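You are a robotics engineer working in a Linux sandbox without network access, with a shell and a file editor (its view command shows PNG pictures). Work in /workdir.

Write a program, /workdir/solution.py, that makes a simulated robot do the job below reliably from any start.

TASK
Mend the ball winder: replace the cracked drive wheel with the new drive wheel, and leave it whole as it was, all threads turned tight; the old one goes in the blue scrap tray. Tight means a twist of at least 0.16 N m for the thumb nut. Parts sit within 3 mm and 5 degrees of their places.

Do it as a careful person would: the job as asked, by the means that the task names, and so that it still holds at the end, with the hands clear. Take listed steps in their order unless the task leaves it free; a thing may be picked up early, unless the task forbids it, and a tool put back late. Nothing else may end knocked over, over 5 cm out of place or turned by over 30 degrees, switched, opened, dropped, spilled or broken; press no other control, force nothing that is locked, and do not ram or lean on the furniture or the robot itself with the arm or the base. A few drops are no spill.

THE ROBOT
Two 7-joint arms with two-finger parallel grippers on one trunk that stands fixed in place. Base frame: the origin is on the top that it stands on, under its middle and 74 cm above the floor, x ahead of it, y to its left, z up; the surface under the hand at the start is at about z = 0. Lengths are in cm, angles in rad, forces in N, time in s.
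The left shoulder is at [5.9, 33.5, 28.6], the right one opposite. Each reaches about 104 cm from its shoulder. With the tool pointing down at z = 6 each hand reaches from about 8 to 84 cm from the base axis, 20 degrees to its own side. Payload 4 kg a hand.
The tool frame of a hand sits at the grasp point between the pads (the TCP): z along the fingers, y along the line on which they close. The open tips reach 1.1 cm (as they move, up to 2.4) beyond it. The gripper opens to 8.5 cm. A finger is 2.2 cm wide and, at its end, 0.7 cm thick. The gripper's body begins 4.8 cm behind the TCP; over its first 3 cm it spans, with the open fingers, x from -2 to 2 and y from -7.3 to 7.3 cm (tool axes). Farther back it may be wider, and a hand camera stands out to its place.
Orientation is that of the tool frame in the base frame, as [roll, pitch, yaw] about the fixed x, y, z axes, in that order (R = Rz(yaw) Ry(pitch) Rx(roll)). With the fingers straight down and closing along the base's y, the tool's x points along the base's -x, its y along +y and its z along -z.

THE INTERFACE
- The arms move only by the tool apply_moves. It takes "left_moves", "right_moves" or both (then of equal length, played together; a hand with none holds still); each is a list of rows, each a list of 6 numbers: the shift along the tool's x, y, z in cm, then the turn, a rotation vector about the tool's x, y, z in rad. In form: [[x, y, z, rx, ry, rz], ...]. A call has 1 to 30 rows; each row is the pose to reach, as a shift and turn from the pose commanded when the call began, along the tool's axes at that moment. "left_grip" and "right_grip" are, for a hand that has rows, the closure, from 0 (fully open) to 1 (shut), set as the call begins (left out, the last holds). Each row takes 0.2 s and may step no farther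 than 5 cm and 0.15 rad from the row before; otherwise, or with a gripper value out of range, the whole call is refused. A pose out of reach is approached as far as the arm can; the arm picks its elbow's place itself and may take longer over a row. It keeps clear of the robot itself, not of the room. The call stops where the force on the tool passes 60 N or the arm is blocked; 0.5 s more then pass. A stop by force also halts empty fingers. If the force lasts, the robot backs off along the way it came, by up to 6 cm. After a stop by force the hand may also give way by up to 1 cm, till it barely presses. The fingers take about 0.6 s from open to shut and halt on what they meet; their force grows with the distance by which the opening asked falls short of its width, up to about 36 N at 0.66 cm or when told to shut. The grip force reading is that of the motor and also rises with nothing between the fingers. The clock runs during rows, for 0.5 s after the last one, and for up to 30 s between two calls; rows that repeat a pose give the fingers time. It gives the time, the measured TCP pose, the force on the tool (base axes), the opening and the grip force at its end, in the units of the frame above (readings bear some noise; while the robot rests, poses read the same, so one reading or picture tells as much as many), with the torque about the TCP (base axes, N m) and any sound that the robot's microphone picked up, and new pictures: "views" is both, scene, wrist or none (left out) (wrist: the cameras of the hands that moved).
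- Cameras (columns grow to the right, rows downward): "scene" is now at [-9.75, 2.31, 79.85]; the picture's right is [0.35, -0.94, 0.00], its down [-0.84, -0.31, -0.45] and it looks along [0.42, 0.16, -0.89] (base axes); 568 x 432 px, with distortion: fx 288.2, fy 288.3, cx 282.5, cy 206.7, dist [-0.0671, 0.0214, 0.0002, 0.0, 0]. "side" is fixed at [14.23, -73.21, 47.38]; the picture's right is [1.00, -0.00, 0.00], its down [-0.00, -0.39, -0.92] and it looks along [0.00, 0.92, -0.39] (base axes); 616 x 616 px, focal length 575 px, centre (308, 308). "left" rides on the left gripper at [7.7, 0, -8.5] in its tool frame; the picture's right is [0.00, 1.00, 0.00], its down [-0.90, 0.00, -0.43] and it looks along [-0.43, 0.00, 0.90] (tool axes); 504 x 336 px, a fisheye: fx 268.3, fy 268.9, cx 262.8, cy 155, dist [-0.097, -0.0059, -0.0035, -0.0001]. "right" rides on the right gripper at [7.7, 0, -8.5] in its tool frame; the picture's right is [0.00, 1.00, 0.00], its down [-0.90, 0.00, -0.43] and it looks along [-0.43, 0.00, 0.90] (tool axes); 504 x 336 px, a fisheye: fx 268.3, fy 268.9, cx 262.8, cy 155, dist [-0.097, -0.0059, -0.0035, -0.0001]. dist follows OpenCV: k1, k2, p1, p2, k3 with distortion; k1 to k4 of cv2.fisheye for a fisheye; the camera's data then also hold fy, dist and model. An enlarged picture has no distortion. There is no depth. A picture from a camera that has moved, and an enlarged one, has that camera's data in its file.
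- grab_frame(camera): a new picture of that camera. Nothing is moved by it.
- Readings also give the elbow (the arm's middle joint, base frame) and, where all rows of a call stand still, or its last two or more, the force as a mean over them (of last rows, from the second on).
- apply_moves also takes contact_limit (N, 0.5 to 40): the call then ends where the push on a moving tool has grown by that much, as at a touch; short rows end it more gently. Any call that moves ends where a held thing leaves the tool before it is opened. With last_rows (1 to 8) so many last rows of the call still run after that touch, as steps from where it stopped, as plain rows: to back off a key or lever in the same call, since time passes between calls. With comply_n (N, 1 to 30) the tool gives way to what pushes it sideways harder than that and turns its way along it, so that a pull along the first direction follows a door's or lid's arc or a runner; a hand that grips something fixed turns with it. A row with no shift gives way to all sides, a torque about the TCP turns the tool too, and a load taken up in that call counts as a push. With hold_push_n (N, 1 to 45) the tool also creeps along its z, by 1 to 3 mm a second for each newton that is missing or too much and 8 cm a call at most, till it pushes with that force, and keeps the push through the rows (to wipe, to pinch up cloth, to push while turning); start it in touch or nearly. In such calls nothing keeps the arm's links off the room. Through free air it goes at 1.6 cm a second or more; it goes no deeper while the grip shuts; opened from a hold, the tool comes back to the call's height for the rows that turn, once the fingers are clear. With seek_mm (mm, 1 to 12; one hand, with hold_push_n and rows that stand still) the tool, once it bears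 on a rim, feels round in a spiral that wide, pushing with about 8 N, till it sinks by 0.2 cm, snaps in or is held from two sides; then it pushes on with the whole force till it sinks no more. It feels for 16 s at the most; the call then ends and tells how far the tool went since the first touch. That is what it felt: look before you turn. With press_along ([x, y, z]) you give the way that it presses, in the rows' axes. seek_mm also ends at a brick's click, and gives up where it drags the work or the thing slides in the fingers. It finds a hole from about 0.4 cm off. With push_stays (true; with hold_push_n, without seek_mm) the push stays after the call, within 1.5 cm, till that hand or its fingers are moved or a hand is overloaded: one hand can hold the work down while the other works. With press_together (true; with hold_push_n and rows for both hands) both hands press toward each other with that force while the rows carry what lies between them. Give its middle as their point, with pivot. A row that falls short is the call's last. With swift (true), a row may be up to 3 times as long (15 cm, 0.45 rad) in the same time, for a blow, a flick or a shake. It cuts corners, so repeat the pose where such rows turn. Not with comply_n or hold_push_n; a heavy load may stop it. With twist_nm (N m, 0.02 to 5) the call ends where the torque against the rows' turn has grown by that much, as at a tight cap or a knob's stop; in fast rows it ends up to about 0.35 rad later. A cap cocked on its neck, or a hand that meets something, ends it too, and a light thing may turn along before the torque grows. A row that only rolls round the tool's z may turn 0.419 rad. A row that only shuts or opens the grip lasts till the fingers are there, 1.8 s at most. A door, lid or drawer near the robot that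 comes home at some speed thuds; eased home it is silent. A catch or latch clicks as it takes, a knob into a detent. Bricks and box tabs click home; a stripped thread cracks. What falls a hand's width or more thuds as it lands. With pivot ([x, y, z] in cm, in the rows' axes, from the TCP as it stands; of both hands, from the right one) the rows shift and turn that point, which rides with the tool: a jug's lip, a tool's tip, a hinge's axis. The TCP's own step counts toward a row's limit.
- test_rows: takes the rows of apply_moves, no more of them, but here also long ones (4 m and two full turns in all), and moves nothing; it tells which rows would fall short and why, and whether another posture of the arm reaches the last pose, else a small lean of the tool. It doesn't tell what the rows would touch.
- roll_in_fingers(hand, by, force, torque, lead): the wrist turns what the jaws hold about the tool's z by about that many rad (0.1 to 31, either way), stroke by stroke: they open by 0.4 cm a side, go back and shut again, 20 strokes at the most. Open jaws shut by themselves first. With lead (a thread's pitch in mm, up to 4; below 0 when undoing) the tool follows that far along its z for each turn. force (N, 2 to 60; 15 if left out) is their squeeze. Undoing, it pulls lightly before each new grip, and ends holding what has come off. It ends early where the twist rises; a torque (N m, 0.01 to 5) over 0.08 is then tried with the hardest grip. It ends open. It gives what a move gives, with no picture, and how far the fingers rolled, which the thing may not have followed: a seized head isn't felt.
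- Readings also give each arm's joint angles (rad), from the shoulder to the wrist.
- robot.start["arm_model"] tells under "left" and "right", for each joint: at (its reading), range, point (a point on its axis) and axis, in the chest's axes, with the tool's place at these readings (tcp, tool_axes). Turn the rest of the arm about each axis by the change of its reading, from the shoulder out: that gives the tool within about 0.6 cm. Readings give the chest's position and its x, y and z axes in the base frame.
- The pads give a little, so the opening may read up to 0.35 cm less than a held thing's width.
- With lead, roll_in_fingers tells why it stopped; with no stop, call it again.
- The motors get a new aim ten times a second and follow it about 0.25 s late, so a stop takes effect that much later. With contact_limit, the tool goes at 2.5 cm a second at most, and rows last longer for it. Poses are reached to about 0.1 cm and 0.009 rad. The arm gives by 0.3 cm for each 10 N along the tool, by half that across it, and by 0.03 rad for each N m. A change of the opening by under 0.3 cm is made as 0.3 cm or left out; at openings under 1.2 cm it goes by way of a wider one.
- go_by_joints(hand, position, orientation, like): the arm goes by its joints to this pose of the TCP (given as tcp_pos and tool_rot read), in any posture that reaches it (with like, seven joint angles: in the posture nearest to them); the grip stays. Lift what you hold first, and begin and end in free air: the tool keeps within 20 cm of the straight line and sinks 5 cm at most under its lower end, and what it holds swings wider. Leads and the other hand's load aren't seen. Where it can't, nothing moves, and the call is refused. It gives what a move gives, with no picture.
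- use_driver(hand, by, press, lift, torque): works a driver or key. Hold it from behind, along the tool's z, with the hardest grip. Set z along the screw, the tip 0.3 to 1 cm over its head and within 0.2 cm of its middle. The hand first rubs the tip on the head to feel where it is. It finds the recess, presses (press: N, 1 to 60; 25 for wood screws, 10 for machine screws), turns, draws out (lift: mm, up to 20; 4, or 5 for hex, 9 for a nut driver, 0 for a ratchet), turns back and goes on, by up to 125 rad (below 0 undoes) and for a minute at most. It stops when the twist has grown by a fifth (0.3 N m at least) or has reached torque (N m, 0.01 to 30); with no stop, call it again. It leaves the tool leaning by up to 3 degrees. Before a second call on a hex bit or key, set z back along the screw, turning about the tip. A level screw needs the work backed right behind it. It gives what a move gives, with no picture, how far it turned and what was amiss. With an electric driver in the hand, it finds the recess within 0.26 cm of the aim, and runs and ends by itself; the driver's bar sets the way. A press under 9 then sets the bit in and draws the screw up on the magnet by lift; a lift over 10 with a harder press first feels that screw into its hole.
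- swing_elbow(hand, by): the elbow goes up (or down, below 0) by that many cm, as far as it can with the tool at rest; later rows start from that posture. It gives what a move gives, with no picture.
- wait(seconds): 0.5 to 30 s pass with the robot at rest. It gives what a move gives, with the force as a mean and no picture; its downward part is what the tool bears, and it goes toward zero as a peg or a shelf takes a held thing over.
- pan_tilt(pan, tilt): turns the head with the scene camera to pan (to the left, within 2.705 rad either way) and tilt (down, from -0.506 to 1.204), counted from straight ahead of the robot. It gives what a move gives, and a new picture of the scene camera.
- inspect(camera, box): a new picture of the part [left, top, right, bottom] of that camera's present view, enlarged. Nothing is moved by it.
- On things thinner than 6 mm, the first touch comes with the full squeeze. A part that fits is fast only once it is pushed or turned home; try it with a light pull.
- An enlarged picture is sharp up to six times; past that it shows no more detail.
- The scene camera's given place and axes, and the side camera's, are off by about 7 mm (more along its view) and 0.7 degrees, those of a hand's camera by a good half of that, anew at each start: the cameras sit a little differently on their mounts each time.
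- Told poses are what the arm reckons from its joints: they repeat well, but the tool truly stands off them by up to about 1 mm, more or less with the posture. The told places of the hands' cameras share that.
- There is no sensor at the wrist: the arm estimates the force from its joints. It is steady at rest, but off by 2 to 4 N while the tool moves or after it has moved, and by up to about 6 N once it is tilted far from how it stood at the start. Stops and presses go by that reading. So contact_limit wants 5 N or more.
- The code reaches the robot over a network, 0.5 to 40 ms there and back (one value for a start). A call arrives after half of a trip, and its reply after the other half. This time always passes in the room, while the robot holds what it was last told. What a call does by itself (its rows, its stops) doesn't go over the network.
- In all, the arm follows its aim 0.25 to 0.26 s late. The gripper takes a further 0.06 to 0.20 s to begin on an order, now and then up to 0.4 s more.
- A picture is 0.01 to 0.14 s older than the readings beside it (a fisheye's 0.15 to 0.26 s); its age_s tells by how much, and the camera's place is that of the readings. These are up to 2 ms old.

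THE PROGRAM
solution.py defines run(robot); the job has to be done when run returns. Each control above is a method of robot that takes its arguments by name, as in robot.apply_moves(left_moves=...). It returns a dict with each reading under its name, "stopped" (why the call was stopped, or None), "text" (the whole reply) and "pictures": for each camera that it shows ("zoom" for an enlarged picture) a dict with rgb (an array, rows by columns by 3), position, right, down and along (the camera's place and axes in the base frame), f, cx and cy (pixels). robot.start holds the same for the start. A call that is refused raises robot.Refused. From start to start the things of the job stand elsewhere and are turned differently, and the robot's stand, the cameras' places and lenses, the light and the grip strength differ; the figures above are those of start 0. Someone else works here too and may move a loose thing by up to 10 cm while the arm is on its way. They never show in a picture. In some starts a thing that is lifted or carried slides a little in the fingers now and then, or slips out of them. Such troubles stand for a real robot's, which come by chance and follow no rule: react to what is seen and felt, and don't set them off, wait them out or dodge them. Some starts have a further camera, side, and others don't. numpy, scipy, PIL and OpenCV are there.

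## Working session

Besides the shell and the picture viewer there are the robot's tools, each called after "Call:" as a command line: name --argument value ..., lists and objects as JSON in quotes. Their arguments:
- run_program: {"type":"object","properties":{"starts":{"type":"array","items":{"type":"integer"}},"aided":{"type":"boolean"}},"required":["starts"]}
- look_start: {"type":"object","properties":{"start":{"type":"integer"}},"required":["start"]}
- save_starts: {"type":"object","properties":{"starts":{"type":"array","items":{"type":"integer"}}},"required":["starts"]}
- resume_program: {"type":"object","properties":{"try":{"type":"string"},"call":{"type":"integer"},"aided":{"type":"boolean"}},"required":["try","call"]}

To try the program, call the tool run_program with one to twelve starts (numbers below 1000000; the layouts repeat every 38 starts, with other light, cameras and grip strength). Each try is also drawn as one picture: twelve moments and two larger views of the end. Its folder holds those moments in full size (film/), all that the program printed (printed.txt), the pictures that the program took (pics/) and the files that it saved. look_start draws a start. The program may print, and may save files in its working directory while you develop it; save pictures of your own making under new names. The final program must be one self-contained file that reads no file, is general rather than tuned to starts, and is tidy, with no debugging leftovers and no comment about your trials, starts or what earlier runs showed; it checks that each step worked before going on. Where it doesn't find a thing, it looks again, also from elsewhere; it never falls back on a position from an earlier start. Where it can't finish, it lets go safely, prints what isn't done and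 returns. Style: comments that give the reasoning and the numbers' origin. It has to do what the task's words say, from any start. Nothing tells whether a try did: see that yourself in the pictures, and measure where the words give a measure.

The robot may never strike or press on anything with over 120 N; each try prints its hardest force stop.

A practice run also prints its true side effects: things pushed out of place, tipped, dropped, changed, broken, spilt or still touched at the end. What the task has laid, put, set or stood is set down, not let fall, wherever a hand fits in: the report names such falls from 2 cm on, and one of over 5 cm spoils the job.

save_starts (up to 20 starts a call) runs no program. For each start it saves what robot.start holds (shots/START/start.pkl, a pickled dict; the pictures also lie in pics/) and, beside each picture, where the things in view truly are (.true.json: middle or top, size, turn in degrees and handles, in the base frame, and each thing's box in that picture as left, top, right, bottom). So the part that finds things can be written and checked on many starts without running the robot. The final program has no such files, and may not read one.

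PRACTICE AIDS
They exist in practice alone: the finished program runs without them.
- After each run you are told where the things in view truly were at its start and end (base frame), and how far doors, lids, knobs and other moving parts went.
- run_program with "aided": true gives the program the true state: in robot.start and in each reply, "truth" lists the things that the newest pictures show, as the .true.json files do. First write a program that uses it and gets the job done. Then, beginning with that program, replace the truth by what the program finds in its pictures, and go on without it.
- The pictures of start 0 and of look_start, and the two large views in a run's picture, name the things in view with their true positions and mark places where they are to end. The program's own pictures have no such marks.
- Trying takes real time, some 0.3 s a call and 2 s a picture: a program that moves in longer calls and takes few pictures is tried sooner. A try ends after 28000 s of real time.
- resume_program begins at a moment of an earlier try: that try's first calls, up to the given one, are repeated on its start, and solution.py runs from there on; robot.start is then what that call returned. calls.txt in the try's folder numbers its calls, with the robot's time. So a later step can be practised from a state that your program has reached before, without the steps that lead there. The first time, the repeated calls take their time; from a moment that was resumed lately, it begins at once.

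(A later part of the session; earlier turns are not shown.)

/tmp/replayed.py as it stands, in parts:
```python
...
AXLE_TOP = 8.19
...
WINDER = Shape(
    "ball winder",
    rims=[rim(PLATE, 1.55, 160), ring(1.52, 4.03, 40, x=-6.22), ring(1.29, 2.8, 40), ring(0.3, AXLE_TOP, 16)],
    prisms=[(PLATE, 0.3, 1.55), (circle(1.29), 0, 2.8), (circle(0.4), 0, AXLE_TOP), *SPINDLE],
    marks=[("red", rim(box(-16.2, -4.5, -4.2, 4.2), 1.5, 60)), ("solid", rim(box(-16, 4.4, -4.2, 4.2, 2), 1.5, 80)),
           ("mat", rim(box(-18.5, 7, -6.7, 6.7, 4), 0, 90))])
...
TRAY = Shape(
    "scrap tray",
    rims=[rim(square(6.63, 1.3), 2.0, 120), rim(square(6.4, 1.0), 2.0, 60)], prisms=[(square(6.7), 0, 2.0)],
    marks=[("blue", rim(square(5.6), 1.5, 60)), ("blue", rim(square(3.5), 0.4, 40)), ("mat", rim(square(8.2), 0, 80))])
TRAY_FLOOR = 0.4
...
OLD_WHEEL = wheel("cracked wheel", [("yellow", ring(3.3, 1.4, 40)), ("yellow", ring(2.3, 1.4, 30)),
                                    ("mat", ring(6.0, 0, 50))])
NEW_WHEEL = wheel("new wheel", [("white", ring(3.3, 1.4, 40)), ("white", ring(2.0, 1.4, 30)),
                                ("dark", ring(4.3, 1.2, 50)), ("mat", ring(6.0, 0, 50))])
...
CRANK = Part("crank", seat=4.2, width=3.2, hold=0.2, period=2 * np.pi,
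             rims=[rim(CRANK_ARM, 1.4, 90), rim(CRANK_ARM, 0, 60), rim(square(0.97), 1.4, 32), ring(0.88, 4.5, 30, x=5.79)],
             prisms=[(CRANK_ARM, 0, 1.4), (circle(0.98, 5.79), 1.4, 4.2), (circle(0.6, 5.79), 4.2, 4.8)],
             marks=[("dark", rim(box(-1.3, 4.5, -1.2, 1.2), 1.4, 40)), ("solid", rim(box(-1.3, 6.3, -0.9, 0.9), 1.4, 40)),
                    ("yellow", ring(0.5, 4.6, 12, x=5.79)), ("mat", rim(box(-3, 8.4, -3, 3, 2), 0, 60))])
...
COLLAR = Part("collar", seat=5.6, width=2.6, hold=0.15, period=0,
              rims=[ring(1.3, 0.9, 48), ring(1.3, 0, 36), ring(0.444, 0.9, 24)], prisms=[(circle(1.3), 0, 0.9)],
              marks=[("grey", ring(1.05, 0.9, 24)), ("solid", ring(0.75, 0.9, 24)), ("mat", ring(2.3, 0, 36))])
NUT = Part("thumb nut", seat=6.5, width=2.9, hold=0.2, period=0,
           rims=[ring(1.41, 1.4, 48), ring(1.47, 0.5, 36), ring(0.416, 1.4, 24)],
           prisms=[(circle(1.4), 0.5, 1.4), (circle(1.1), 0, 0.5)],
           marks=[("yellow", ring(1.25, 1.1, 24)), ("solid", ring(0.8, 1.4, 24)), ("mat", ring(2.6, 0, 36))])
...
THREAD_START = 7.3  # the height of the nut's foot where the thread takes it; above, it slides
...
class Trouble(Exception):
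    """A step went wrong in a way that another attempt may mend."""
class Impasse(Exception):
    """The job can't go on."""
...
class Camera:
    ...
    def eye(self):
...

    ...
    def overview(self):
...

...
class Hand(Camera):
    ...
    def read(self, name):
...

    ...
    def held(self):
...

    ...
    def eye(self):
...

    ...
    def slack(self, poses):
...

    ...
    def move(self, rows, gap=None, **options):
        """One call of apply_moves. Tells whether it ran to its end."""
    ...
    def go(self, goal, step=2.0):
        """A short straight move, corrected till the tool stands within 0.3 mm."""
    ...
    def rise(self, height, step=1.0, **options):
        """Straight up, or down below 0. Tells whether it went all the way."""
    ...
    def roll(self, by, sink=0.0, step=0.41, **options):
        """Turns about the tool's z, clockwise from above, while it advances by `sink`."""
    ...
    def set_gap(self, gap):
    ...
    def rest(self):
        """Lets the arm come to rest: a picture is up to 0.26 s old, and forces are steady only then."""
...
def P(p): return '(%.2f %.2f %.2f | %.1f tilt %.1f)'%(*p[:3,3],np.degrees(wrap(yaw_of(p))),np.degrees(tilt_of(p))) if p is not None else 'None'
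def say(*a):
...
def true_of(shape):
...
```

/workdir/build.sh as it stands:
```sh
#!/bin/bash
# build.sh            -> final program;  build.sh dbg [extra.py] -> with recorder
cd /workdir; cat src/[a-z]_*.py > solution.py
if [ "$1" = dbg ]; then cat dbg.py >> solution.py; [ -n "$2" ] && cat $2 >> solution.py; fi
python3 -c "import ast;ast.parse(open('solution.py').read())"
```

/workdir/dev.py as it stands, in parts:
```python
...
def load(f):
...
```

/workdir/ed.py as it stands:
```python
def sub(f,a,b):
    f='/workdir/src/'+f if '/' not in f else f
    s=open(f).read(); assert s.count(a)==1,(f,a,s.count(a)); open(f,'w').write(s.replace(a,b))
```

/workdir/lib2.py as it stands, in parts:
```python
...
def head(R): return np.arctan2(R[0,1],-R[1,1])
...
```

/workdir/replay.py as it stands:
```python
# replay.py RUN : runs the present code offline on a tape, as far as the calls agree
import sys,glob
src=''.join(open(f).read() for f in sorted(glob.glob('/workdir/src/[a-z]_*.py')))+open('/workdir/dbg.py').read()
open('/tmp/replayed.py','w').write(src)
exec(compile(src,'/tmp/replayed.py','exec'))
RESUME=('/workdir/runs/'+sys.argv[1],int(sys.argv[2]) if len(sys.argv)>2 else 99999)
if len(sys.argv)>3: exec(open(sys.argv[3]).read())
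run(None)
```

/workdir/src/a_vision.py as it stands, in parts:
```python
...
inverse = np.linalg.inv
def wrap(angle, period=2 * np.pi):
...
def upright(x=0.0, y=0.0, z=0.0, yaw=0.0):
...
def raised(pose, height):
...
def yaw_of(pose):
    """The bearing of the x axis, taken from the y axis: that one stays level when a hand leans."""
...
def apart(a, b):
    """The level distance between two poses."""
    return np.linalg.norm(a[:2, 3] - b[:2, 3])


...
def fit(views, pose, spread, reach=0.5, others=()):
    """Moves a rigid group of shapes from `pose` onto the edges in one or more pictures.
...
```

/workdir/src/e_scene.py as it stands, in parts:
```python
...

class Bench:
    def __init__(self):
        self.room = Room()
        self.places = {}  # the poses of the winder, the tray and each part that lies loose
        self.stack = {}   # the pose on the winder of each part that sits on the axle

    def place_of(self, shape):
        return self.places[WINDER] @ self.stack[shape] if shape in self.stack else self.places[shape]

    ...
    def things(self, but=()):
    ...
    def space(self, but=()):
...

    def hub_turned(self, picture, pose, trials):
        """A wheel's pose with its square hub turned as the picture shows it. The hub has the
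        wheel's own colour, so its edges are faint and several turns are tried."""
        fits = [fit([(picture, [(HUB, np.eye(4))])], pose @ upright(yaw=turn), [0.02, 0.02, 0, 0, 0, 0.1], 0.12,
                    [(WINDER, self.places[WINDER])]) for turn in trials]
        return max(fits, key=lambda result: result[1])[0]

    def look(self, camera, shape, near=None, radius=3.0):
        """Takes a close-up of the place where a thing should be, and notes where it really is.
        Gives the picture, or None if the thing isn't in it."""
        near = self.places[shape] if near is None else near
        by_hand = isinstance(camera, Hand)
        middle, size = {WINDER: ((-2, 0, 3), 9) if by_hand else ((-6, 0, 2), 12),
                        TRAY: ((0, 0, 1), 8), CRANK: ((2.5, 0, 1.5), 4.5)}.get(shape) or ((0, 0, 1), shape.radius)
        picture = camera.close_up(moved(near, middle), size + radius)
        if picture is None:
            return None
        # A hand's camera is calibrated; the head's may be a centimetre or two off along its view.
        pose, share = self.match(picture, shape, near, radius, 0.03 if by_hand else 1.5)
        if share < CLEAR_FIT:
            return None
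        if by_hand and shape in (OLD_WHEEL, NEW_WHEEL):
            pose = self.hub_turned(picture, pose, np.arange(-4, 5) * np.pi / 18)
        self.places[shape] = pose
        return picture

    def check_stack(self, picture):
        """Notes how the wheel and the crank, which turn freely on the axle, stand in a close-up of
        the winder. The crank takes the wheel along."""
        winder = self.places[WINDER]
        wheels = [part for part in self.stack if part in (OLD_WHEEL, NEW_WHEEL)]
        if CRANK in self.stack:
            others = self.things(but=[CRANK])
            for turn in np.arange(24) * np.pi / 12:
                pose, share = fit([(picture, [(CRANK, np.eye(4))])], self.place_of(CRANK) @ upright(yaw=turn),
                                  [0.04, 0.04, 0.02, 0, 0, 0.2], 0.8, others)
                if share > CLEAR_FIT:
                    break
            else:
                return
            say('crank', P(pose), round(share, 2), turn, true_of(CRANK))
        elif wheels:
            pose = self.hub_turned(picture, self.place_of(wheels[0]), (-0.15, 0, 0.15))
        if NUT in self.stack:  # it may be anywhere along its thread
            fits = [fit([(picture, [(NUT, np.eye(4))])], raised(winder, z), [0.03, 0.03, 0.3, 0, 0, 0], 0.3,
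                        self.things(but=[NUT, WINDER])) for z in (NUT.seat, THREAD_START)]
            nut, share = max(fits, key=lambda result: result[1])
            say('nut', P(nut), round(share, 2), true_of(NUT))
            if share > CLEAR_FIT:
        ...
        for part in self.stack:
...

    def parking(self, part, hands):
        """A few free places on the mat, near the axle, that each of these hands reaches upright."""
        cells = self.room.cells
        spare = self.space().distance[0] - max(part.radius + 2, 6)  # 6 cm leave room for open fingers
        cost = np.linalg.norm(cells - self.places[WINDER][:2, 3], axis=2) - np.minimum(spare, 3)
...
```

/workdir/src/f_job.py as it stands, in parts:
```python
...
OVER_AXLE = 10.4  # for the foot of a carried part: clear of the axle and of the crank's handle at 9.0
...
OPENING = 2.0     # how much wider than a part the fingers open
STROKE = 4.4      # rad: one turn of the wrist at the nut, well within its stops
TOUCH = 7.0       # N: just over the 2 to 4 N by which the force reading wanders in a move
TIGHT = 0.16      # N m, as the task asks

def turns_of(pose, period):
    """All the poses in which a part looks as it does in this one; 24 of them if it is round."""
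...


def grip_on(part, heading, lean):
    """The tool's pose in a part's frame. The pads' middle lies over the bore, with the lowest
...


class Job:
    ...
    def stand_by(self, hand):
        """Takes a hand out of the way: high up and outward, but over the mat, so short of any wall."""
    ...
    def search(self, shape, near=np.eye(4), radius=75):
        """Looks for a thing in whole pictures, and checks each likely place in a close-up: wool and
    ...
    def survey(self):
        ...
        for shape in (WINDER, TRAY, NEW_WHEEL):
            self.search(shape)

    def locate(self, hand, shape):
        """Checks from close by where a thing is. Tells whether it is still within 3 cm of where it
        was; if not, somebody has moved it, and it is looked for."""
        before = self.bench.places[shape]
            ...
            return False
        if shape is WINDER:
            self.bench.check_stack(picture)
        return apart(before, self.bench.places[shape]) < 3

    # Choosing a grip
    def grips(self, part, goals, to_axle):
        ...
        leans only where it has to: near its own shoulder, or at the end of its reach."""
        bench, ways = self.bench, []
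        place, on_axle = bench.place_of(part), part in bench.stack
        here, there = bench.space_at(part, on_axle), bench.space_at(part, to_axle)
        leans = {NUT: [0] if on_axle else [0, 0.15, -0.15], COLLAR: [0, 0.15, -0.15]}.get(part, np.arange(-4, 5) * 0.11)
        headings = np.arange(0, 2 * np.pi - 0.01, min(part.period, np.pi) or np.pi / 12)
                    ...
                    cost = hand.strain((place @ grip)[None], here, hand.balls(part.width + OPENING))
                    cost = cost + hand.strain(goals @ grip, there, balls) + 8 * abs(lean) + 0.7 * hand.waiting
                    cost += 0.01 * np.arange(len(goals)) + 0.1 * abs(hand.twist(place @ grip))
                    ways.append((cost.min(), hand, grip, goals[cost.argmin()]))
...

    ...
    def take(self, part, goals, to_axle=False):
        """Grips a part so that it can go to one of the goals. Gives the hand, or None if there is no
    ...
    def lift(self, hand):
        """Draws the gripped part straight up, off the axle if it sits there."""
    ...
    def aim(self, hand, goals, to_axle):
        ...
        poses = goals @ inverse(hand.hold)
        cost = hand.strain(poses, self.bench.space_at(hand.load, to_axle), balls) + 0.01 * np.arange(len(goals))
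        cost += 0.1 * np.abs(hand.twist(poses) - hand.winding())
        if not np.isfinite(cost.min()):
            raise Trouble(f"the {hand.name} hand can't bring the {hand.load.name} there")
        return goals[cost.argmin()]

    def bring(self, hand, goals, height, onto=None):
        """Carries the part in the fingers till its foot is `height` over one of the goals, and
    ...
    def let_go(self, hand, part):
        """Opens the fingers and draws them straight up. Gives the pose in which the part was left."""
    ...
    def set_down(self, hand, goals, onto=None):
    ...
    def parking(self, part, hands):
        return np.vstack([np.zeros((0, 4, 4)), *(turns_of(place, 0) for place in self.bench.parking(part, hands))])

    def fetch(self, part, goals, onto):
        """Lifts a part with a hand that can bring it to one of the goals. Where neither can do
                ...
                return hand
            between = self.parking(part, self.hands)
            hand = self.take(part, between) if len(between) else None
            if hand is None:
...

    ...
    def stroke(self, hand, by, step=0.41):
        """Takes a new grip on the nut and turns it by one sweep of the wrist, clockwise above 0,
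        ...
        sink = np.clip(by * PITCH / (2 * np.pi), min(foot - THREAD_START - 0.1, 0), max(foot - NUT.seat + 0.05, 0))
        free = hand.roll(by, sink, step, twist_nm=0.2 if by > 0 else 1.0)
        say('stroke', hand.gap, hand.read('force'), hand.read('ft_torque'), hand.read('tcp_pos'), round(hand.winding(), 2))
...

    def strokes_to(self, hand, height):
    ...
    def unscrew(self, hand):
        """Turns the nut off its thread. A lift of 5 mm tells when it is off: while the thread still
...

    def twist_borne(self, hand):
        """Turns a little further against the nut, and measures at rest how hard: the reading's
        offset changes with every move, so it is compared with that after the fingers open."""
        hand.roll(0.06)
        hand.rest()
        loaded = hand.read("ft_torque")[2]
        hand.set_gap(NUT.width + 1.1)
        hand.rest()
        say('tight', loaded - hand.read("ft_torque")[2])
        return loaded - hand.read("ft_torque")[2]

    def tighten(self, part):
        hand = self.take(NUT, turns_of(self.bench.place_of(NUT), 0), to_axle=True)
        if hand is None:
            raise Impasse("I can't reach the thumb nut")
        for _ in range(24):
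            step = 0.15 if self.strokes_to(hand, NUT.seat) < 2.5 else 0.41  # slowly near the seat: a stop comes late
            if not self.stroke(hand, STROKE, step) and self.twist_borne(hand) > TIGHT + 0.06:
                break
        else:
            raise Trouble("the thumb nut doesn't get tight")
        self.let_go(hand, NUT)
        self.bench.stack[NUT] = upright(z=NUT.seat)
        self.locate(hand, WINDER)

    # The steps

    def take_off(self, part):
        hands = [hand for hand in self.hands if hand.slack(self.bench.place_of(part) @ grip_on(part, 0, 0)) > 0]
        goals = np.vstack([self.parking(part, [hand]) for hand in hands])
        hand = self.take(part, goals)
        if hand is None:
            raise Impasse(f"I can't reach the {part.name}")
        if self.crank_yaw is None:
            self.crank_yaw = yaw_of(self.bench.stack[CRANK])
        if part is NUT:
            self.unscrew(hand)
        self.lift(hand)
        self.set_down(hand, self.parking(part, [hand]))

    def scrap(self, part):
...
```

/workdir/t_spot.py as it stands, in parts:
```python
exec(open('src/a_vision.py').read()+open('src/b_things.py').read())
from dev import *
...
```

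View /workdir/v/a.png

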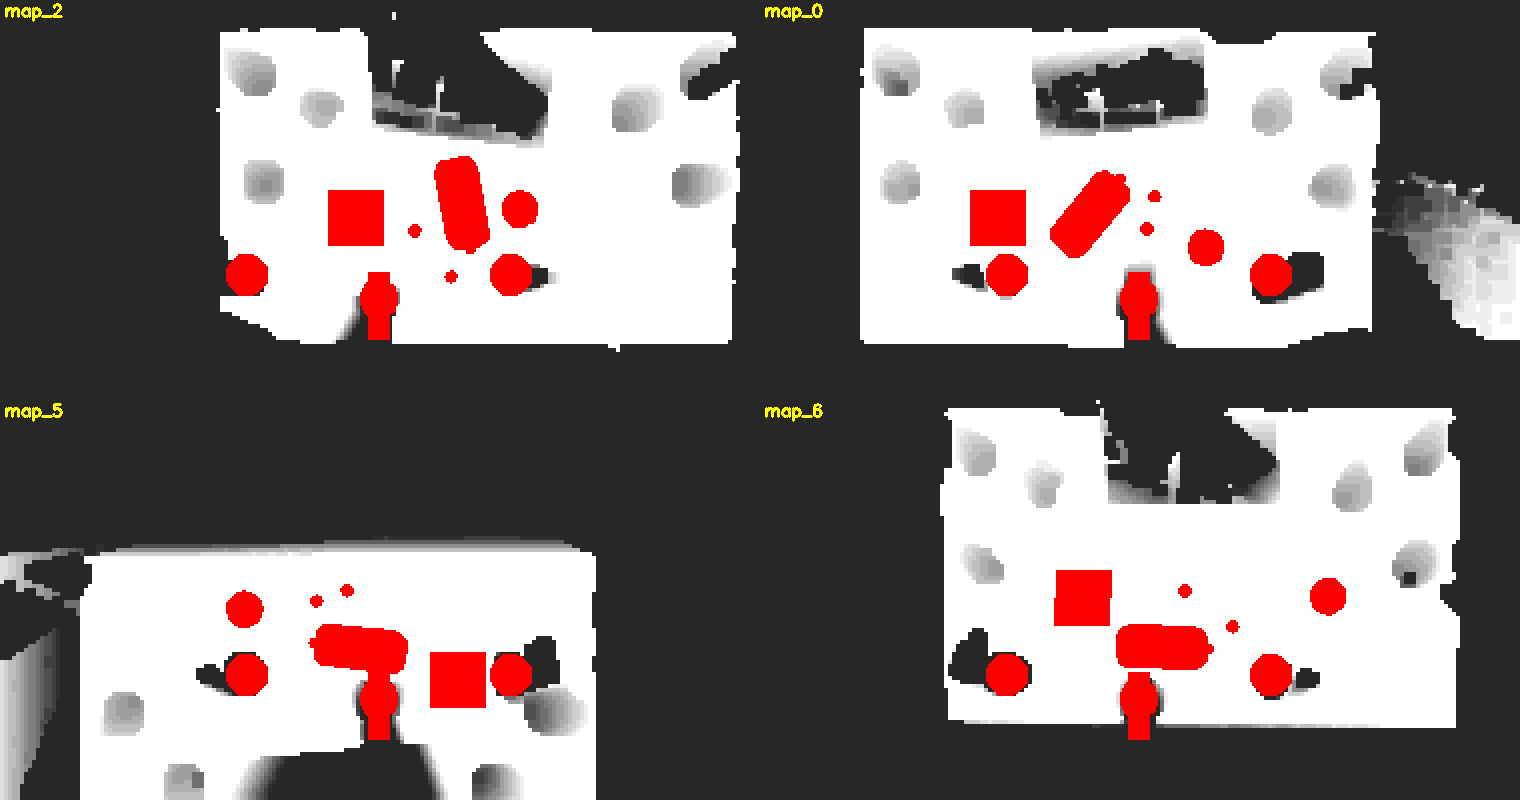

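```bash
cd /workdir; python3 - <<'E'
from ed import sub
s=open('src/e_scene.py').read()
a=s.index('    def check_stack'); 
s=s[:a]+'''    def seated(self, picture, part):
        """The pose in which a close-up of the winder shows a part on the axle, or None."""
        winder = self.places[WINDER]
        local = self.stack.get(part, upright(z=part.seat))
        if part is CRANK:  # it turns freely
            starts = [local @ upright(yaw=turn) for turn in np.arange(24) * np.pi / 12]
        elif part is NUT:  # it may be anywhere along its thread
            starts = [upright(z=NUT.seat), upright(z=THREAD_START)]
        else:
            starts = [local]
        spread = [0.05, 0.05, 0.3 if part is NUT else 0.03, 0, 0, 0.2 if part is CRANK else 0]
        others = self.things(but=[part])
        best, best_share = None, SEATED_FIT
        for start in starts:
            pose, share = fit([(picture, [(part, np.eye(4))])], winder @ start, spread, 0.8 if part is CRANK else 0.3, others)
            if share > best_share and apart(pose, winder) < 0.3:
                best, best_share = upright(z=pose[2, 3] if part is NUT else part.seat, yaw=yaw_of(pose) - yaw_of(winder)), share
                if part is CRANK:
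                    break
        say('seated', part.name, P(best), round(best_share, 2), true_of(part))
        return best

    def note_turns(self, picture):
        """Notes how the wheel and the crank, which turn together on the axle, stand in a close-up
        of the winder, and how high the nut is."""
        for part in (CRANK, NUT):
            seen = self.seated(picture, part) if part in self.stack else None
            if seen is not None:
                self.stack[part] = seen
        for part in (OLD_WHEEL, NEW_WHEEL):
            if part in self.stack and CRANK in self.stack:
                self.stack[part] = upright(z=part.seat, yaw=yaw_of(self.stack[CRANK]))
            elif part in self.stack:
                turned = yaw_of(inverse(self.place_of(part)) @ self.hub_turned(picture, self.place_of(part)))
                if abs(wrap(turned, part.period)) > 0.12:  # the faint hub shows its turn only to about 0.06 rad
                    self.stack[part] = self.stack[part] @ upright(yaw=turned)

    def parking(self, part, hands):
        """Poses on free places of the mat, near the axle, that each of these hands reaches upright."""
        cells = self.room.cells
        spare = self.space().distance[0] - (6 if part.period else 5)  # room for the part and open fingers
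        cost = np.linalg.norm(cells - self.places[WINDER][:2, 3], axis=2) - 2 * np.minimum(spare, 3)
        cost[spare < 0] = np.inf
        for hand in hands:
            out = np.linalg.norm(cells - hand.shoulder[:2], axis=2)
            cost[(out < 28) | (out > 66)] = np.inf
        poses = []
        while len(poses) < 6 and np.isfinite(cost.min()):
            cell = cells[np.unravel_index(cost.argmin(), cost.shape)]
            poses.append(turns_of(upright(*cell), 0))
            cost[np.linalg.norm(cells - cell, axis=2) < 5] = np.inf
        return np.reshape(poses, (-1, 4, 4))
'''
s=s.replace('''    def hub_turned(self, picture, pose, trials):''','''    def hub_turned(self, picture, pose):''').replace("for turn in trials]","for turn in np.arange(-4, 5) * np.pi / 18]").replace("self.hub_turned(picture, pose, np.arange(-4, 5) * np.pi / 18)","self.hub_turned(picture, pose)")
s=s.replace('''class Bench:''','''SEATED_FIT = 0.45


def turns_of(pose, period):
    """All the poses in which a part looks as it does in this one; 24 of them if it is round."""
    return np.array([pose @ upright(yaw=turn) for turn in np.arange(0, 2 * np.pi - 0.01, period or np.pi / 12)])


class Bench:''')
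open('src/e_scene.py','w').write(s)

s=open('src/f_job.py').read()
a=s.index('def turns_of'); b=s.index('def grip_on'); s=s[:a]+s[b:]
s=s.replace('''        if shape is WINDER:
            self.bench.check_stack(picture)
        return apart(before, self.bench.places[shape]) < 3
''','''        if shape is WINDER and not hand.load:  # a part in the fingers hides the axle
            self.bench.note_turns(picture)
        return picture if apart(before, self.bench.places[shape]) < 3 else None
''').replace('''            self.search(shape)
            return False
''','''            self.search(shape)
            return None
''').replace("Tells whether it is still within 3 cm of where it\n        was; if not, somebody has moved it, and it is looked for.","Gives the picture if it is still within 3 cm of\n        where it was; if not, somebody has moved it, and it is looked for.")
s=s.replace("cost += 0.01 * np.arange(len(goals)) + 0.1 * abs(hand.twist(place @ grip))","cost += 0.03 * apart(goals, place) + 0.1 * abs(hand.twist(place @ grip))")
s=s.replace(", balls) + 0.01 * np.arange(len(goals))\n        cost += 0.1",", balls)\n        cost += 0.03 * apart(goals, hand.held) + 0.1")
s=s.replace('''    def parking(self, part, hands):
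        return np.vstack([np.zeros((0, 4, 4)), *(turns_of(place, 0) for place in self.bench.parking(part, hands))])

''','')
s=s.replace("self.parking(","self.bench.parking(").replace("hand = self.take(part, between) if len(between) else None","hand = self.take(part, between)")
s=s.replace('''        bench, ways = self.bench, []
''','''        bench, ways = self.bench, []
        if not len(goals):
            return ways
''').replace("        if not np.isfinite(cost.min()):\n            raise Trouble(f\"the {hand.name} hand can't bring","        if not np.isfinite(cost).any():\n            raise Trouble(f\"the {hand.name} hand can't bring")
s=s.replace("twist_nm=0.2 if by > 0 else 1.0","twist_nm=0.3 if by > 0 else 1.0")
a=s.index('    def twist_borne')
s=s[:a]+'''    def twist_borne(self, hand):
        """Turns a little further against the nut, and measures at rest how hard: the reading's
        offset changes with every move, so it is compared with that after the fingers open."""
        hand.set_gap(0)
        hand.roll(0.08)
        hand.rest()
        loaded = hand.read("ft_torque")[2]
        hand.set_gap(NUT.width + 1.1)
        hand.rest()
        say('tight', loaded - hand.read("ft_torque")[2])
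        return loaded - hand.read("ft_torque")[2]

    def screw_down(self, hand):
        """Past its seat the nut resists by 1.35 N m a radian. The aim is well over what the task
        asks, as the reading is good to about 0.05 N m only; the pads slip before the thread strips."""
        for _ in range(24):
            near = self.strokes_to(hand, NUT.seat) < 2  # slowly from here on: a stop comes late
            if self.stroke(hand, STROKE, 0.15 if near else 0.41) and not near:
                continue
            for _ in range(4):
                twist = self.twist_borne(hand)
                if twist > TIGHT + 0.12:
                    return
                if twist < 0.1:
                    break
        raise Trouble("the thumb nut doesn't get tight")

    # Putting a part on the axle

    def slide_on(self, hand, seat):
        """Lowers the part in the fingers along the axle. It has only about 0.5 mm of play, so it may
        catch on the axle's tip, its shoulder or the hub; then the hand feels for the way on."""
        hand.rise(seat - 0.1 - hand.held[2, 3], 0.25, contact_limit=TOUCH)
        say('on', P(hand.held), hand.read('force'))
        for _ in range(3):
            if hand.held[2, 3] < seat + 0.25:
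                return
            down = [float(value) for value in -hand.pose[2, :3]]
            hand.move({f"{hand.name}_moves": [[0] * 6] * 5}, hold_push_n=8, seek_mm=3, press_along=down)
            say('sought', P(hand.held), hand.read('force'))
        if hand.held[2, 3] > seat + 0.25:
            raise Trouble(f"the {hand.load.name} doesn't slide down the axle")

    # The steps. Each starts from the state that the bench is in, so it can be tried again.

    def take_off(self, part):
        if part not in self.bench.stack:
            return
        hands = [hand for hand in self.hands if hand.slack(self.bench.place_of(part) @ grip_on(part, 0, 0)) > 0]
        hand = self.take(part, np.vstack([self.bench.parking(part, [hand]) for hand in hands or self.hands]))
        if hand is None:
            raise Impasse(f"I can't reach the {part.name}")
        if self.crank_yaw is None:
            self.crank_yaw = yaw_of(self.bench.stack[CRANK])
        if part is NUT:
            self.unscrew(hand)
        self.lift(hand)
        self.set_down(hand, self.bench.parking(part, [hand]))

    def scrap(self, part):
        goals = turns_of(upright(z=TRAY_FLOOR), 0)
        self.set_down(self.fetch(part, goals, TRAY), goals, TRAY)

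    def put_on(self, part):
        bench = self.bench
        if part in bench.stack:
            return
        seat = THREAD_START if part is NUT else part.seat
        goals = turns_of(upright(z=seat, yaw=self.crank_yaw), part.period)
        hand = self.fetch(part, goals, WINDER)
        goal = self.bring(hand, goals, OVER_AXLE - seat, WINDER)
        askew = wrap(yaw_of(bench.stack[NEW_WHEEL]) - self.crank_yaw, np.pi / 2) if part is CRANK else 0
        hand.go(raised(goal, AXLE_TOP + 0.5 - seat) @ upright(yaw=askew) @ inverse(hand.hold))
        say('goal', P(goal), askew)
        self.slide_on(hand, seat)
        if abs(askew) > 0.03:  # the crank turns the wheel to where it stood
            hand.go(hand.held @ upright(yaw=-askew) @ inverse(hand.hold))
        left = self.let_go(hand, part)
        bench.stack[part] = upright(z=seat, yaw=yaw_of(left) - yaw_of(bench.places[WINDER]))
        picture = self.locate(hand, WINDER)
        if picture is None or bench.seated(picture, part) is None:
            raise Trouble(f"the {part.name} doesn't sit on the axle")

    def tighten(self, part):
        hand = self.take(part, turns_of(self.bench.place_of(part), 0), to_axle=True)
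        if hand is None:
            raise Impasse("I can't reach the thumb nut")
        self.screw_down(hand)
        self.let_go(hand, part)
        self.bench.stack[part] = upright(z=part.seat)
        if self.locate(hand, WINDER) is None or self.bench.stack[part][2, 3] > part.seat + 0.25:
            raise Trouble("the thumb nut has stuck short of its seat")

    # When a step goes wrong

    def recover(self, part):
        """Frees the hands, and finds out where the part is now."""
        bench = self.bench
        for hand in self.hands:
            if hand.load and hand.gap > hand.load.width - 0.6:
                hand.rise(max(OVER_AXLE - hand.held[2, 3], 0) if apart(hand.held, bench.places[WINDER]) < 10 else 2)
                self.set_down(hand, bench.parking(hand.load, [hand]))
                return
            if not hand.waiting:
                hand.load = None
                hand.set_gap(part.width + OPENING)
                hand.rise(max(16 - hand.pose[2, 3], 0))
                hand.rest()
                hand.overview()
        for hand in self.hands:
            self.stand_by(hand)
        self.head.overview()
        raise Impasse("recovery isn't written")

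    def mend(self):
        self.survey()
        for step, part in [(self.take_off, NUT), (self.take_off, COLLAR), (self.take_off, CRANK), (self.scrap, OLD_WHEEL),
                           (self.put_on, NEW_WHEEL), (self.put_on, CRANK), (self.put_on, COLLAR), (self.put_on, NUT),
                           (self.tighten, NUT)]:
            say('=====', step.__name__, part.name)
            for attempt in range(5):
                try:
                    if attempt:
                        self.recover(part)
                    step(part)
                    break
                except Trouble as trouble:
                    print(f"Trouble: {trouble}")
                    say(f"TROUBLE: {trouble}")
            else:
                raise Impasse("too many troubles")
        for hand in self.hands:
            self.stand_by(hand)
'''
open('src/f_job.py','w').write(s)
sub('a_vision.py','''    return np.linalg.norm(a[:2, 3] - b[:2, 3])''','''    return np.linalg.norm(a[..., :2, 3] - b[..., :2, 3], axis=-1)''')
E
./build.sh dbg; python3 replay.py 016_start2 | tail -5
```

```text
[79] NOTE thumb nut (-0.03 0.02 -0.00 | 0.0 0.0 0.0) 0.93 (0.11 -0.06 -0.14 | -0.5 -0.9 0.0) 0.98
Trouble: the left hand was stopped on its way
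[82] TROUBLE: the left hand was stopped on its way
ended: call 83: apply_moves instead of wait
calls 83 sim 146.3 real 7
```

Call:
run_program --starts '[2,4,7,8,9,10,11,12,13,14]' --aided true

```text
start 2: the program ran to its end; ended at 212 s after 140 calls; force stops 0; side effects: none; picture: runs/018_start2/film.png
truly, at the start (base frame, cm): ball winder base middle [23.9, -20.8, 6.9], turned -170.0 degrees; drive wheel middle [22.7, -35.8, 1.4], turned 71.0 degrees; crank middle [15.6, -22.3, 6.6], turned -170.0 degrees; collar middle [18.2, -21.8, 6.1], turned -170.0 degrees; thumb nut middle [18.2, -21.8, 7.2], turned -170.0 degrees; cracked drive wheel middle [18.2, -21.8, 4.2], turned -170.0 degrees; blue scrap tray top [20.2, 5.0, 0.4], turned -90.0 degrees; leaflet middle [50.2, -20.7, 13.3], turned -97.0 degrees; wound wool ball middle [46.5, 13.0, 3.2], turned -40.0 degrees; wound wool ball middle [46.5, -63.0, 3.2], turned 110.0 degrees; wound wool ball middle [55.5, 30.0, 3.2], turned 10.0 degrees; wound wool ball middle [28.5, -78.0, 3.2], turned 60.0 degrees; scrap tray middle [20.2, 5.0, 1.0], turned -90.0 degrees
truly, at the end (base frame, cm): ball winder base middle [23.8, -20.8, 6.9], turned -170.0 degrees; drive wheel middle [22.7, -35.8, 1.4], turned 71.0 degrees; crank middle [15.0, -22.7, 6.9], turned -167.0 degrees; collar middle [22.5, -8.5, 0.5], turned -151.0 degrees; thumb nut middle [14.1, -8.9, 0.7], turned 129.0 degrees; cracked drive wheel middle [18.2, -21.8, 4.2], turned -171.0 degrees; blue scrap tray top [20.2, 5.0, 0.4], turned -90.0 degrees; wound wool ball middle [28.5, 28.0, 3.2], turned -90.0 degrees; wound wool ball middle [55.5, 30.0, 3.2], turned 10.0 degrees; wound wool ball middle [28.5,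 -78.0, 3.2], turned 60.0 degrees; wound wool ball middle [46.5, 13.0, 3.2], turned -40.0 degrees; wound wool ball middle [46.5, -63.0, 3.2], turned 110.0 degrees
Trouble: the crank has slipped out of the fingers
EXC Impasse("recovery isn't written")
calls 140 sim 211.5 real 318

start 4: the program ran to its end; ended at 223 s after 152 calls; force stops 0; side effects: none; picture: runs/018_start4/film.png
truly, at the start (base frame, cm): ball winder base middle [26.8, -0.3, 6.9], turned -141.0 degrees; drive wheel middle [19.8, -26.9, 1.4], turned -101.0 degrees; crank middle [20.2, -5.5, 6.6], turned -141.0 degrees; collar middle [22.3, -3.9, 6.1], turned -141.0 degrees; thumb nut middle [22.3, -3.9, 7.2], turned -141.0 degrees; cracked drive wheel middle [22.3, -3.9, 4.2], turned -141.0 degrees; blue scrap tray top [25.2, 30.0, 0.4], turned -90.0 degrees; wound wool ball middle [51.5, -38.0, 3.2], turned 110.0 degrees; leaflet middle [59.7, -7.1, 13.3], turned -90.0 degrees; wound wool ball middle [51.5, 38.0, 3.2], turned -40.0 degrees; scrap tray middle [25.2, 30.0, 1.0], turned -90.0 degrees; wound wool ball middle [33.5, -53.0, 3.2], turned 60.0 degrees; wound wool ball middle [60.5, -55.0, 3.2], turned 160.0 degrees; wound wool ball middle [33.5, 53.0, 3.2], turned -90.0 degrees
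truly, at the end (base frame, cm): ball winder base middle [26.8, -0.4, 6.9], turned -141.0 degrees; drive wheel middle [19.8, -26.9, 1.4], turned -101.0 degrees; crank middle [14.6, -19.3, 2.4], turned -159.0 degrees; collar middle [34.4, -12.0, 0.5], turned -173.0 degrees; thumb nut middle [15.5, 8.3, 0.7], turned -67.0 degrees; cracked drive wheel middle [22.4, -3.9, 4.2], turned -140.0 degrees; blue scrap tray top [25.2, 30.0, 0.4], turned -90.0 degrees; wound wool ball middle [33.5, -53.0, 3.2], turned 60.0 degrees; wound wool ball middle [33.5, 53.0, 3.2], turned -90.0 degrees; wound wool ball middle [51.5, -38.0, 3.2], turned 110.0 degrees; wound wool ball middle [51.5, 38.0, 3.2], turned -40.0 degrees; scrap tray middle [25.2, 30.0, 1.0], turned -90.0 degrees; wound wool ball middle [60.5, -55.0, 3.2], turned 160.0 degrees; wound wool ball middle [60.5, 55.0, 3.2], turned 10.0 degrees
Trouble: the crank has slipped out of the fingers
EXC Impasse("recovery isn't written")
calls 152 sim 222.7 real 334

start 7: the program ran to its end; ended at 549 s after 368 calls; force stops 0; side effects: none; picture: runs/018_start7/film.png
truly, at the start (base frame, cm): ball winder base middle [25.8, -20.6, 6.9], turned -80.0 degrees; drive wheel middle [0.6, -20.8, 1.4], turned -148.0 degrees; crank middle [27.3, -28.8, 6.6], turned -80.0 degrees; collar middle [26.8, -26.2, 6.1], turned -80.0 degrees; thumb nut middle [26.8, -26.2, 7.2], turned -80.0 degrees; cracked drive wheel middle [26.8, -26.2, 4.2], turned -80.0 degrees; blue scrap tray top [20.2, 5.0, 0.4], turned -90.0 degrees; wound wool ball middle [46.5, -63.0, 3.2], turned 110.0 degrees; leaflet middle [54.4, -22.3, 13.3], turned -95.0 degrees; wound wool ball middle [55.5, -80.0, 3.2], turned 160.0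 degrees; wound wool ball middle [46.5, 13.0, 3.2], turned -40.0 degrees; wound wool ball middle [28.5, -78.0, 3.2], turned 60.0 degrees; wound wool ball middle [55.5, 30.0, 3.2], turned 10.0 degrees
truly, at the end (base frame, cm): ball winder base middle [25.8, -20.6, 6.9], turned -80.0 degrees; drive wheel middle [26.7, -26.2, 4.2], turned -170.0 degrees; crank middle [27.2, -28.9, 6.6], turned -80.0 degrees; collar middle [26.8, -26.3, 6.1], turned -132.0 degrees; thumb nut middle [26.8, -26.3, 7.2], turned -178.0 degrees; cracked drive wheel middle [20.9, 5.1, 1.8], turned -75.0 degrees; blue scrap tray top [20.2, 5.0, 0.4], turned -90.0 degrees; wound wool ball middle [28.5, 28.0, 3.2], turned -90.0 degrees; wound wool ball middle [55.5, 30.0, 3.2], turned 10.0 degrees; wound wool ball middle [28.5, -78.0, 3.2], turned 60.0 degrees; wound wool ball middle [46.5, 13.0, 3.2], turned -40.0 degrees; wound wool ball middle [46.5, -63.0, 3.2], turned 110.0 degrees
calls 368 sim 548.9 real 779

start 8: the program ran to its end; ended at 320 s after 251 calls; force stops 0; side effects: none; picture: runs/018_start8/film.png
truly, at the start (base frame, cm): ball winder base middle [17.5, -7.7, 6.9], turned -62.0 degrees; drive wheel middle [35.9, -26.1, 1.4], turned -115.0 degrees; crank middle [21.5, -15.1, 6.6], turned -62.0 degrees; collar middle [20.2, -12.8, 6.1], turned -62.0 degrees; thumb nut middle [20.2, -12.8, 7.2], turned -62.0 degrees; cracked drive wheel middle [20.2, -12.8, 4.2], turned -62.0 degrees; blue scrap tray top [25.2, 30.0, 0.4], turned -90.0 degrees; wound wool ball middle [51.5, -38.0, 3.2], turned 110.0 degrees; leaflet middle [51.5, 4.3, 13.3], turned -94.0 degrees; wound wool ball middle [60.5, -55.0, 3.2], turned 160.0 degrees;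 wound wool ball middle [33.5, -53.0, 3.2], turned 60.0 degrees
truly, at the end (base frame, cm): ball winder base middle [17.5, -7.7, 6.9], turned -62.0 degrees; drive wheel middle [20.1, -12.8, 4.2], turned -62.0 degrees; crank middle [21.4, -15.1, 6.6], turned -63.0 degrees; collar middle [30.0, -2.3, 0.5], turned -42.0 degrees; thumb nut middle [8.0, -18.5, 0.7], turned -25.0 degrees; cracked drive wheel middle [25.0, 29.9, 1.8], turned -15.0 degrees; blue scrap tray top [25.2, 30.0, 0.4], turned -90.0 degrees; wound wool ball middle [33.5, 53.0, 3.2], turned -90.0 degrees; wound wool ball middle [33.5, -53.0, 3.2], turned 60.0 degrees; wound wool ball middle [51.5, -38.0, 3.2], turned 110.0 degrees; wound wool ball middle [51.5, 38.0, 3.2], turned -40.0 degrees; scrap tray middle [25.2, 30.0, 1.0], turned -90.0 degrees; wound wool ball middle [60.5, -55.0, 3.2], turned 160.0 degrees; wound wool ball middle [60.5, 55.0, 3.2], turned 10.0 degrees
Trouble: the collar has slipped out of the fingers
EXC Impasse("recovery isn't written")
calls 251 sim 319.8 real 450

start 9: the program ran to its end; ended at 144 s after 88 calls; force stops 0; side effects: none; picture: runs/018_start9/film.png
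truly, at the start (base frame, cm): ball winder base middle [26.4, 13.9, 6.9], turned -97.0 degrees; drive wheel middle [19.5, -15.5, 1.4], turned 47.0 degrees; crank middle [25.4, 5.6, 6.6], turned -97.0 degrees; collar middle [25.7, 8.2, 6.1], turned -97.0 degrees; thumb nut middle [25.7, 8.2, 7.2], turned -97.0 degrees; cracked drive wheel middle [25.7, 8.2, 4.2], turned -97.0 degrees; blue scrap tray top [25.2, 40.0, 0.4], turned -90.0 degrees; wound wool ball middle [51.5, 48.0, 3.2], turned -40.0 degrees; leaflet middle [51.8, 4.9, 13.3], turned -93.0 degrees; wound wool ball middle [60.5, 65.0, 3.2], turned 10.0 degrees; wound wool ball middle [33.5, 63.0, 3.2], turned -90.0 degrees; scrap tray middle [25.2, 40.0, 1.0], turned -90.0 degrees; wound wool ball middle [51.5, -28.0, 3.2], turned 110.0 degrees
truly, at the end (base frame, cm): ball winder base middle [26.5, 13.8, 6.9], turned -97.0 degrees; drive wheel middle [19.5, -15.5, 1.4], turned 47.0 degrees; crank middle [25.5, 5.5, 6.6], turned -97.0 degrees; collar middle [25.8, 8.1, 6.1], turned -97.0 degrees; thumb nut middle [25.8, 8.1, 8.0], turned -10.0 degrees; cracked drive wheel middle [25.8, 8.1, 4.2], turned -97.0 degrees; blue scrap tray top [25.2, 40.0, 0.4], turned -90.0 degrees; wound wool ball middle [33.5, 63.0, 3.2], turned -90.0 degrees; wound wool ball middle [33.5, -43.0, 3.2], turned 60.0 degrees; scrap tray middle [25.2, 40.0, 1.0], turned -90.0 degrees; sealed dye tub middle [35.5, -85.0, 4.2], turned -110.0 degrees
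Trouble: the thumb nut has slipped out of the fingers
EXC Impasse("recovery isn't written")
calls 88 sim 143.9 real 251

start 10: the program ran to its end; ended at 515 s after 359 calls; force stops 0; side effects: none; picture: runs/018_start10/film.png
truly, at the start (base frame, cm): ball winder base middle [26.2, -17.1, 6.9], turned -43.0 degrees; drive wheel middle [18.9, -40.6, 1.4], turned 50.0 degrees; crank middle [32.4, -22.8, 6.6], turned -43.0 degrees; collar middle [30.4, -21.0, 6.1], turned -43.0 degrees; thumb nut middle [30.4, -21.0, 7.2], turned -43.0 degrees; cracked drive wheel middle [30.4, -21.0, 4.2], turned -43.0 degrees; blue scrap tray top [20.2, 15.0, 0.4], turned -90.0 degrees; leaflet middle [51.0, -15.1, 13.3], turned -94.0 degrees; wound wool ball middle [46.5, -53.0, 3.2], turned 110.0 degrees; wound wool ball middle [28.5, -68.0, 3.2], turned 60.0 degrees; wound wool ball middle [55.5, -70.0, 3.2], turned 160.0 degrees; wound wool ball middle [46.5, 23.0, 3.2], turned -40.0 degrees
truly, at the end (base frame, cm): ball winder base middle [26.3, -17.1, 6.9], turned -43.0 degrees; drive wheel middle [30.4, -21.0, 4.2], turned -132.0 degrees; crank middle [32.4, -22.7, 6.6], turned -41.0 degrees; collar middle [30.4, -21.0, 6.1], turned -49.0 degrees; thumb nut middle [30.5, -21.0, 7.2], turned 4.0 degrees; cracked drive wheel middle [20.3, 15.6, 1.8], turned 0.0 degrees; blue scrap tray top [20.2, 15.0, 0.4], turned -90.0 degrees; wound wool ball middle [28.5, 38.0, 3.2], turned -90.0 degrees; wound wool ball middle [28.5, -68.0, 3.2], turned 60.0 degrees; wound wool ball middle [46.5, 23.0, 3.2], turned -40.0 degrees; wound wool ball middle [55.5, 40.0, 3.2], turned 10.0 degrees; wound wool ball middle [46.5, -53.0, 3.2], turned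 110.0 degrees
calls 359 sim 515.5 real 733

start 11: the program ran to its end; ended at 510 s after 368 calls; force stops 0; side effects: none; picture: runs/018_start11/film.png
truly, at the start (base frame, cm): ball winder base middle [24.1, 0.9, 6.9], turned -118.0 degrees; drive wheel middle [28.1, -18.9, 1.4], turned 178.0 degrees; crank middle [20.1, -6.4, 6.6], turned -118.0 degrees; collar middle [21.4, -4.1, 6.1], turned -118.0 degrees; thumb nut middle [21.4, -4.1, 7.2], turned -118.0 degrees; cracked drive wheel middle [21.4, -4.1, 4.2], turned -118.0 degrees; blue scrap tray top [25.2, 40.0, 0.4], turned -90.0 degrees; leaflet middle [52.7, 5.5, 13.3], turned -80.0 degrees; wound wool ball middle [51.5, -28.0, 3.2], turned 110.0 degrees; scrap tray middle [25.2, 40.0, 1.0], turned -90.0 degrees; wound wool ball middle [51.5, 48.0, 3.2], turned -40.0 degrees; wound wool ball middle [33.5, -43.0, 3.2], turned 60.0 degrees
truly, at the end (base frame, cm): ball winder base middle [24.0, 1.0, 6.9], turned -119.0 degrees; drive wheel middle [21.3, -4.0, 4.2], turned 151.0 degrees; crank middle [20.0, -6.3, 6.6], turned -119.0 degrees; collar middle [21.3, -4.1, 6.1], turned -112.0 degrees; thumb nut middle [21.3, -4.1, 7.2], turned 159.0 degrees; cracked drive wheel middle [25.0, 40.0, 1.8], turned 15.0 degrees; blue scrap tray top [25.2, 40.0, 0.4], turned -90.0 degrees; wound wool ball middle [33.5, 63.0, 3.2], turned -90.0 degrees; wound wool ball middle [33.5, -43.0, 3.2], turned 60.0 degrees; scrap tray middle [25.2, 40.0, 1.0], turned -90.0 degrees; sealed dye tub middle [35.5, -85.0, 4.2], turned -110.0 degrees; wound wool ball middle [51.5, 48.0, 3.2], turned -40.0 degrees
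calls 368 sim 509.7 real 734

start 12: the program ran to its end; ended at 484 s after 361 calls; force stops 0; side effects: none; picture: runs/018_start12/film.png
truly, at the start (base frame, cm): ball winder base middle [32.4, -23.8, 6.9], turned -57.0 degrees; drive wheel middle [23.8, -51.4, 1.4], turned 121.0 degrees; crank middle [37.0, -30.8, 6.6], turned -57.0 degrees; collar middle [35.6, -28.6, 6.1], turned -57.0 degrees; thumb nut middle [35.6, -28.6, 7.2], turned -57.0 degrees; cracked drive wheel middle [35.6, -28.6, 4.2], turned -57.0 degrees; blue scrap tray top [25.2, 15.0, 0.4], turned -90.0 degrees; wound wool ball middle [51.5, -53.0, 3.2], turned 110.0 degrees; wound wool ball middle [33.5, -68.0, 3.2], turned 60.0 degrees; leaflet middle [60.6, -19.4, 13.3], turned -90.0 degrees; wound wool ball middle [60.5, -70.0, 3.2], turned 160.0 degrees; wound wool ball middle [51.5, 23.0, 3.2], turned -40.0 degrees
truly, at the end (base frame, cm): ball winder base middle [32.4, -23.9, 6.9], turned -57.0 degrees; drive wheel middle [35.6, -28.8, 4.2], turned 123.0 degrees; crank middle [37.1, -31.0, 6.6], turned -57.0 degrees; collar middle [35.5, -28.8, 6.1], turned -78.0 degrees; thumb nut middle [35.6, -28.8, 7.2], turned -110.0 degrees; cracked drive wheel middle [25.0, 15.1, 1.8], turned 1.0 degrees; blue scrap tray top [25.2, 15.0, 0.4], turned -90.0 degrees; wound wool ball middle [33.5, 38.0, 3.2], turned -90.0 degrees; wound wool ball middle [33.5, -68.0, 3.2], turned 60.0 degrees; wound wool ball middle [51.5, 23.0, 3.2], turned -40.0 degrees; wound wool ball middle [60.5, 40.0, 3.2], turned 10.0 degrees; scrap tray middle [25.2, 15.0, 1.0], turned -90.0 degrees; wound wool ball middle [51.5, -53.0, 3.2], turned 110.0 degrees
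calls 361 sim 484.4 real 725

start 13: the program ran to its end; ended at 489 s after 354 calls; force stops 0; side effects: none; picture: runs/018_start13/film.png
truly, at the start (base frame, cm): ball winder base middle [26.2, -13.4, 6.9], turned -44.0 degrees; drive wheel middle [30.5, -37.7, 1.4], turned -117.0 degrees; crank middle [32.2, -19.2, 6.6], turned -44.0 degrees; collar middle [30.3, -17.3, 6.1], turned -44.0 degrees; thumb nut middle [30.3, -17.4, 7.2], turned -44.0 degrees; cracked drive wheel middle [30.3, -17.4, 4.2], turned -44.0 degrees; blue scrap tray top [25.2, 10.0, 0.4], turned -90.0 degrees; leaflet middle [55.4, -19.6, 13.3], turned -80.0 degrees; wound wool ball middle [51.5, -58.0, 3.2], turned 110.0 degrees; wound wool ball middle [51.5, 18.0, 3.2], turned -40.0 degrees; scrap tray middle [25.2, 10.0, 1.0], turned -90.0 degrees; wound wool ball middle [33.5, -73.0, 3.2], turned 60.0 degrees; wound wool ball middle [60.5, -75.0, 3.2], turned 160.0 degrees
truly, at the end (base frame, cm): ball winder base middle [26.2, -13.4, 6.9], turned -44.0 degrees; drive wheel middle [30.3, -17.4, 4.2], turned -134.0 degrees; crank middle [32.2, -19.2, 6.6], turned -44.0 degrees; collar middle [30.3, -17.4, 6.1], turned -46.0 degrees; thumb nut middle [30.3, -17.4, 7.2], turned -84.0 degrees; cracked drive wheel middle [25.0, 9.8, 1.8], turned -30.0 degrees; blue scrap tray top [25.2, 10.0, 0.4], turned -90.0 degrees; wound wool ball middle [33.5, 33.0, 3.2], turned -90.0 degrees; wound wool ball middle [33.5, -73.0, 3.2], turned 60.0 degrees; wound wool ball middle [51.5, 18.0, 3.2], turned -40.0 degrees; wound wool ball middle [60.5, 35.0, 3.2], turned 10.0 degrees; wound wool ball middle [51.5, -58.0, 3.2], turned 110.0 degrees
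calls 354 sim 488.5 real 695

start 14: the program ran to its end; ended at 247 s after 191 calls; force stops 0; side effects: none; picture: runs/018_start14/film.png
truly, at the start (base frame, cm): ball winder base middle [15.0, 0.8, 6.9], turned 82.0 degrees; drive wheel middle [23.2, 22.8, 1.4], turned 141.0 degrees; crank middle [16.1, 9.1, 6.6], turned 82.0 degrees; collar middle [15.7, 6.5, 6.1], turned 82.0 degrees; thumb nut middle [15.7, 6.5, 7.2], turned 82.0 degrees; cracked drive wheel middle [15.7, 6.5, 4.2], turned 82.0 degrees; blue scrap tray top [4.8, -20.0, 0.4], turned 90.0 degrees
truly, at the end (base frame, cm): ball winder base middle [15.0, 0.8, 6.9], turned 82.0 degrees; drive wheel middle [23.2, 22.8, 1.4], turned 141.0 degrees; crank middle [2.8, 18.6, 2.4], turned 105.0 degrees; collar middle [27.5, 12.6, 0.5], turned 67.0 degrees; thumb nut middle [28.5, 4.0, 0.7], turned 82.0 degrees; cracked drive wheel middle [5.3, -20.0, 1.8], turned 60.0 degrees; blue scrap tray top [4.8, -20.0, 0.4], turned 90.0 degrees; scrap tray middle [4.8, -20.0, 1.0], turned 90.0 degrees; wound wool ball middle [-3.5, -43.0, 3.2], turned 90.0 degrees; wound wool ball middle [-21.5, -28.0, 3.2], turned 140.0 degrees; leaflet middle [-17.3, 18.3, 13.3], turned 91.0 degrees; wound wool ball middle [-30.5, -45.0, 3.2], turned -170.0 degrees
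Trouble: the left hand has no free way
Trouble: the left hand has no free way
Trouble: the left hand has no free way
Trouble: the left hand has no free way
Trouble: the left hand has no free way
EXC Impasse('too many troubles')
calls 191 sim 246.8 real 378
```

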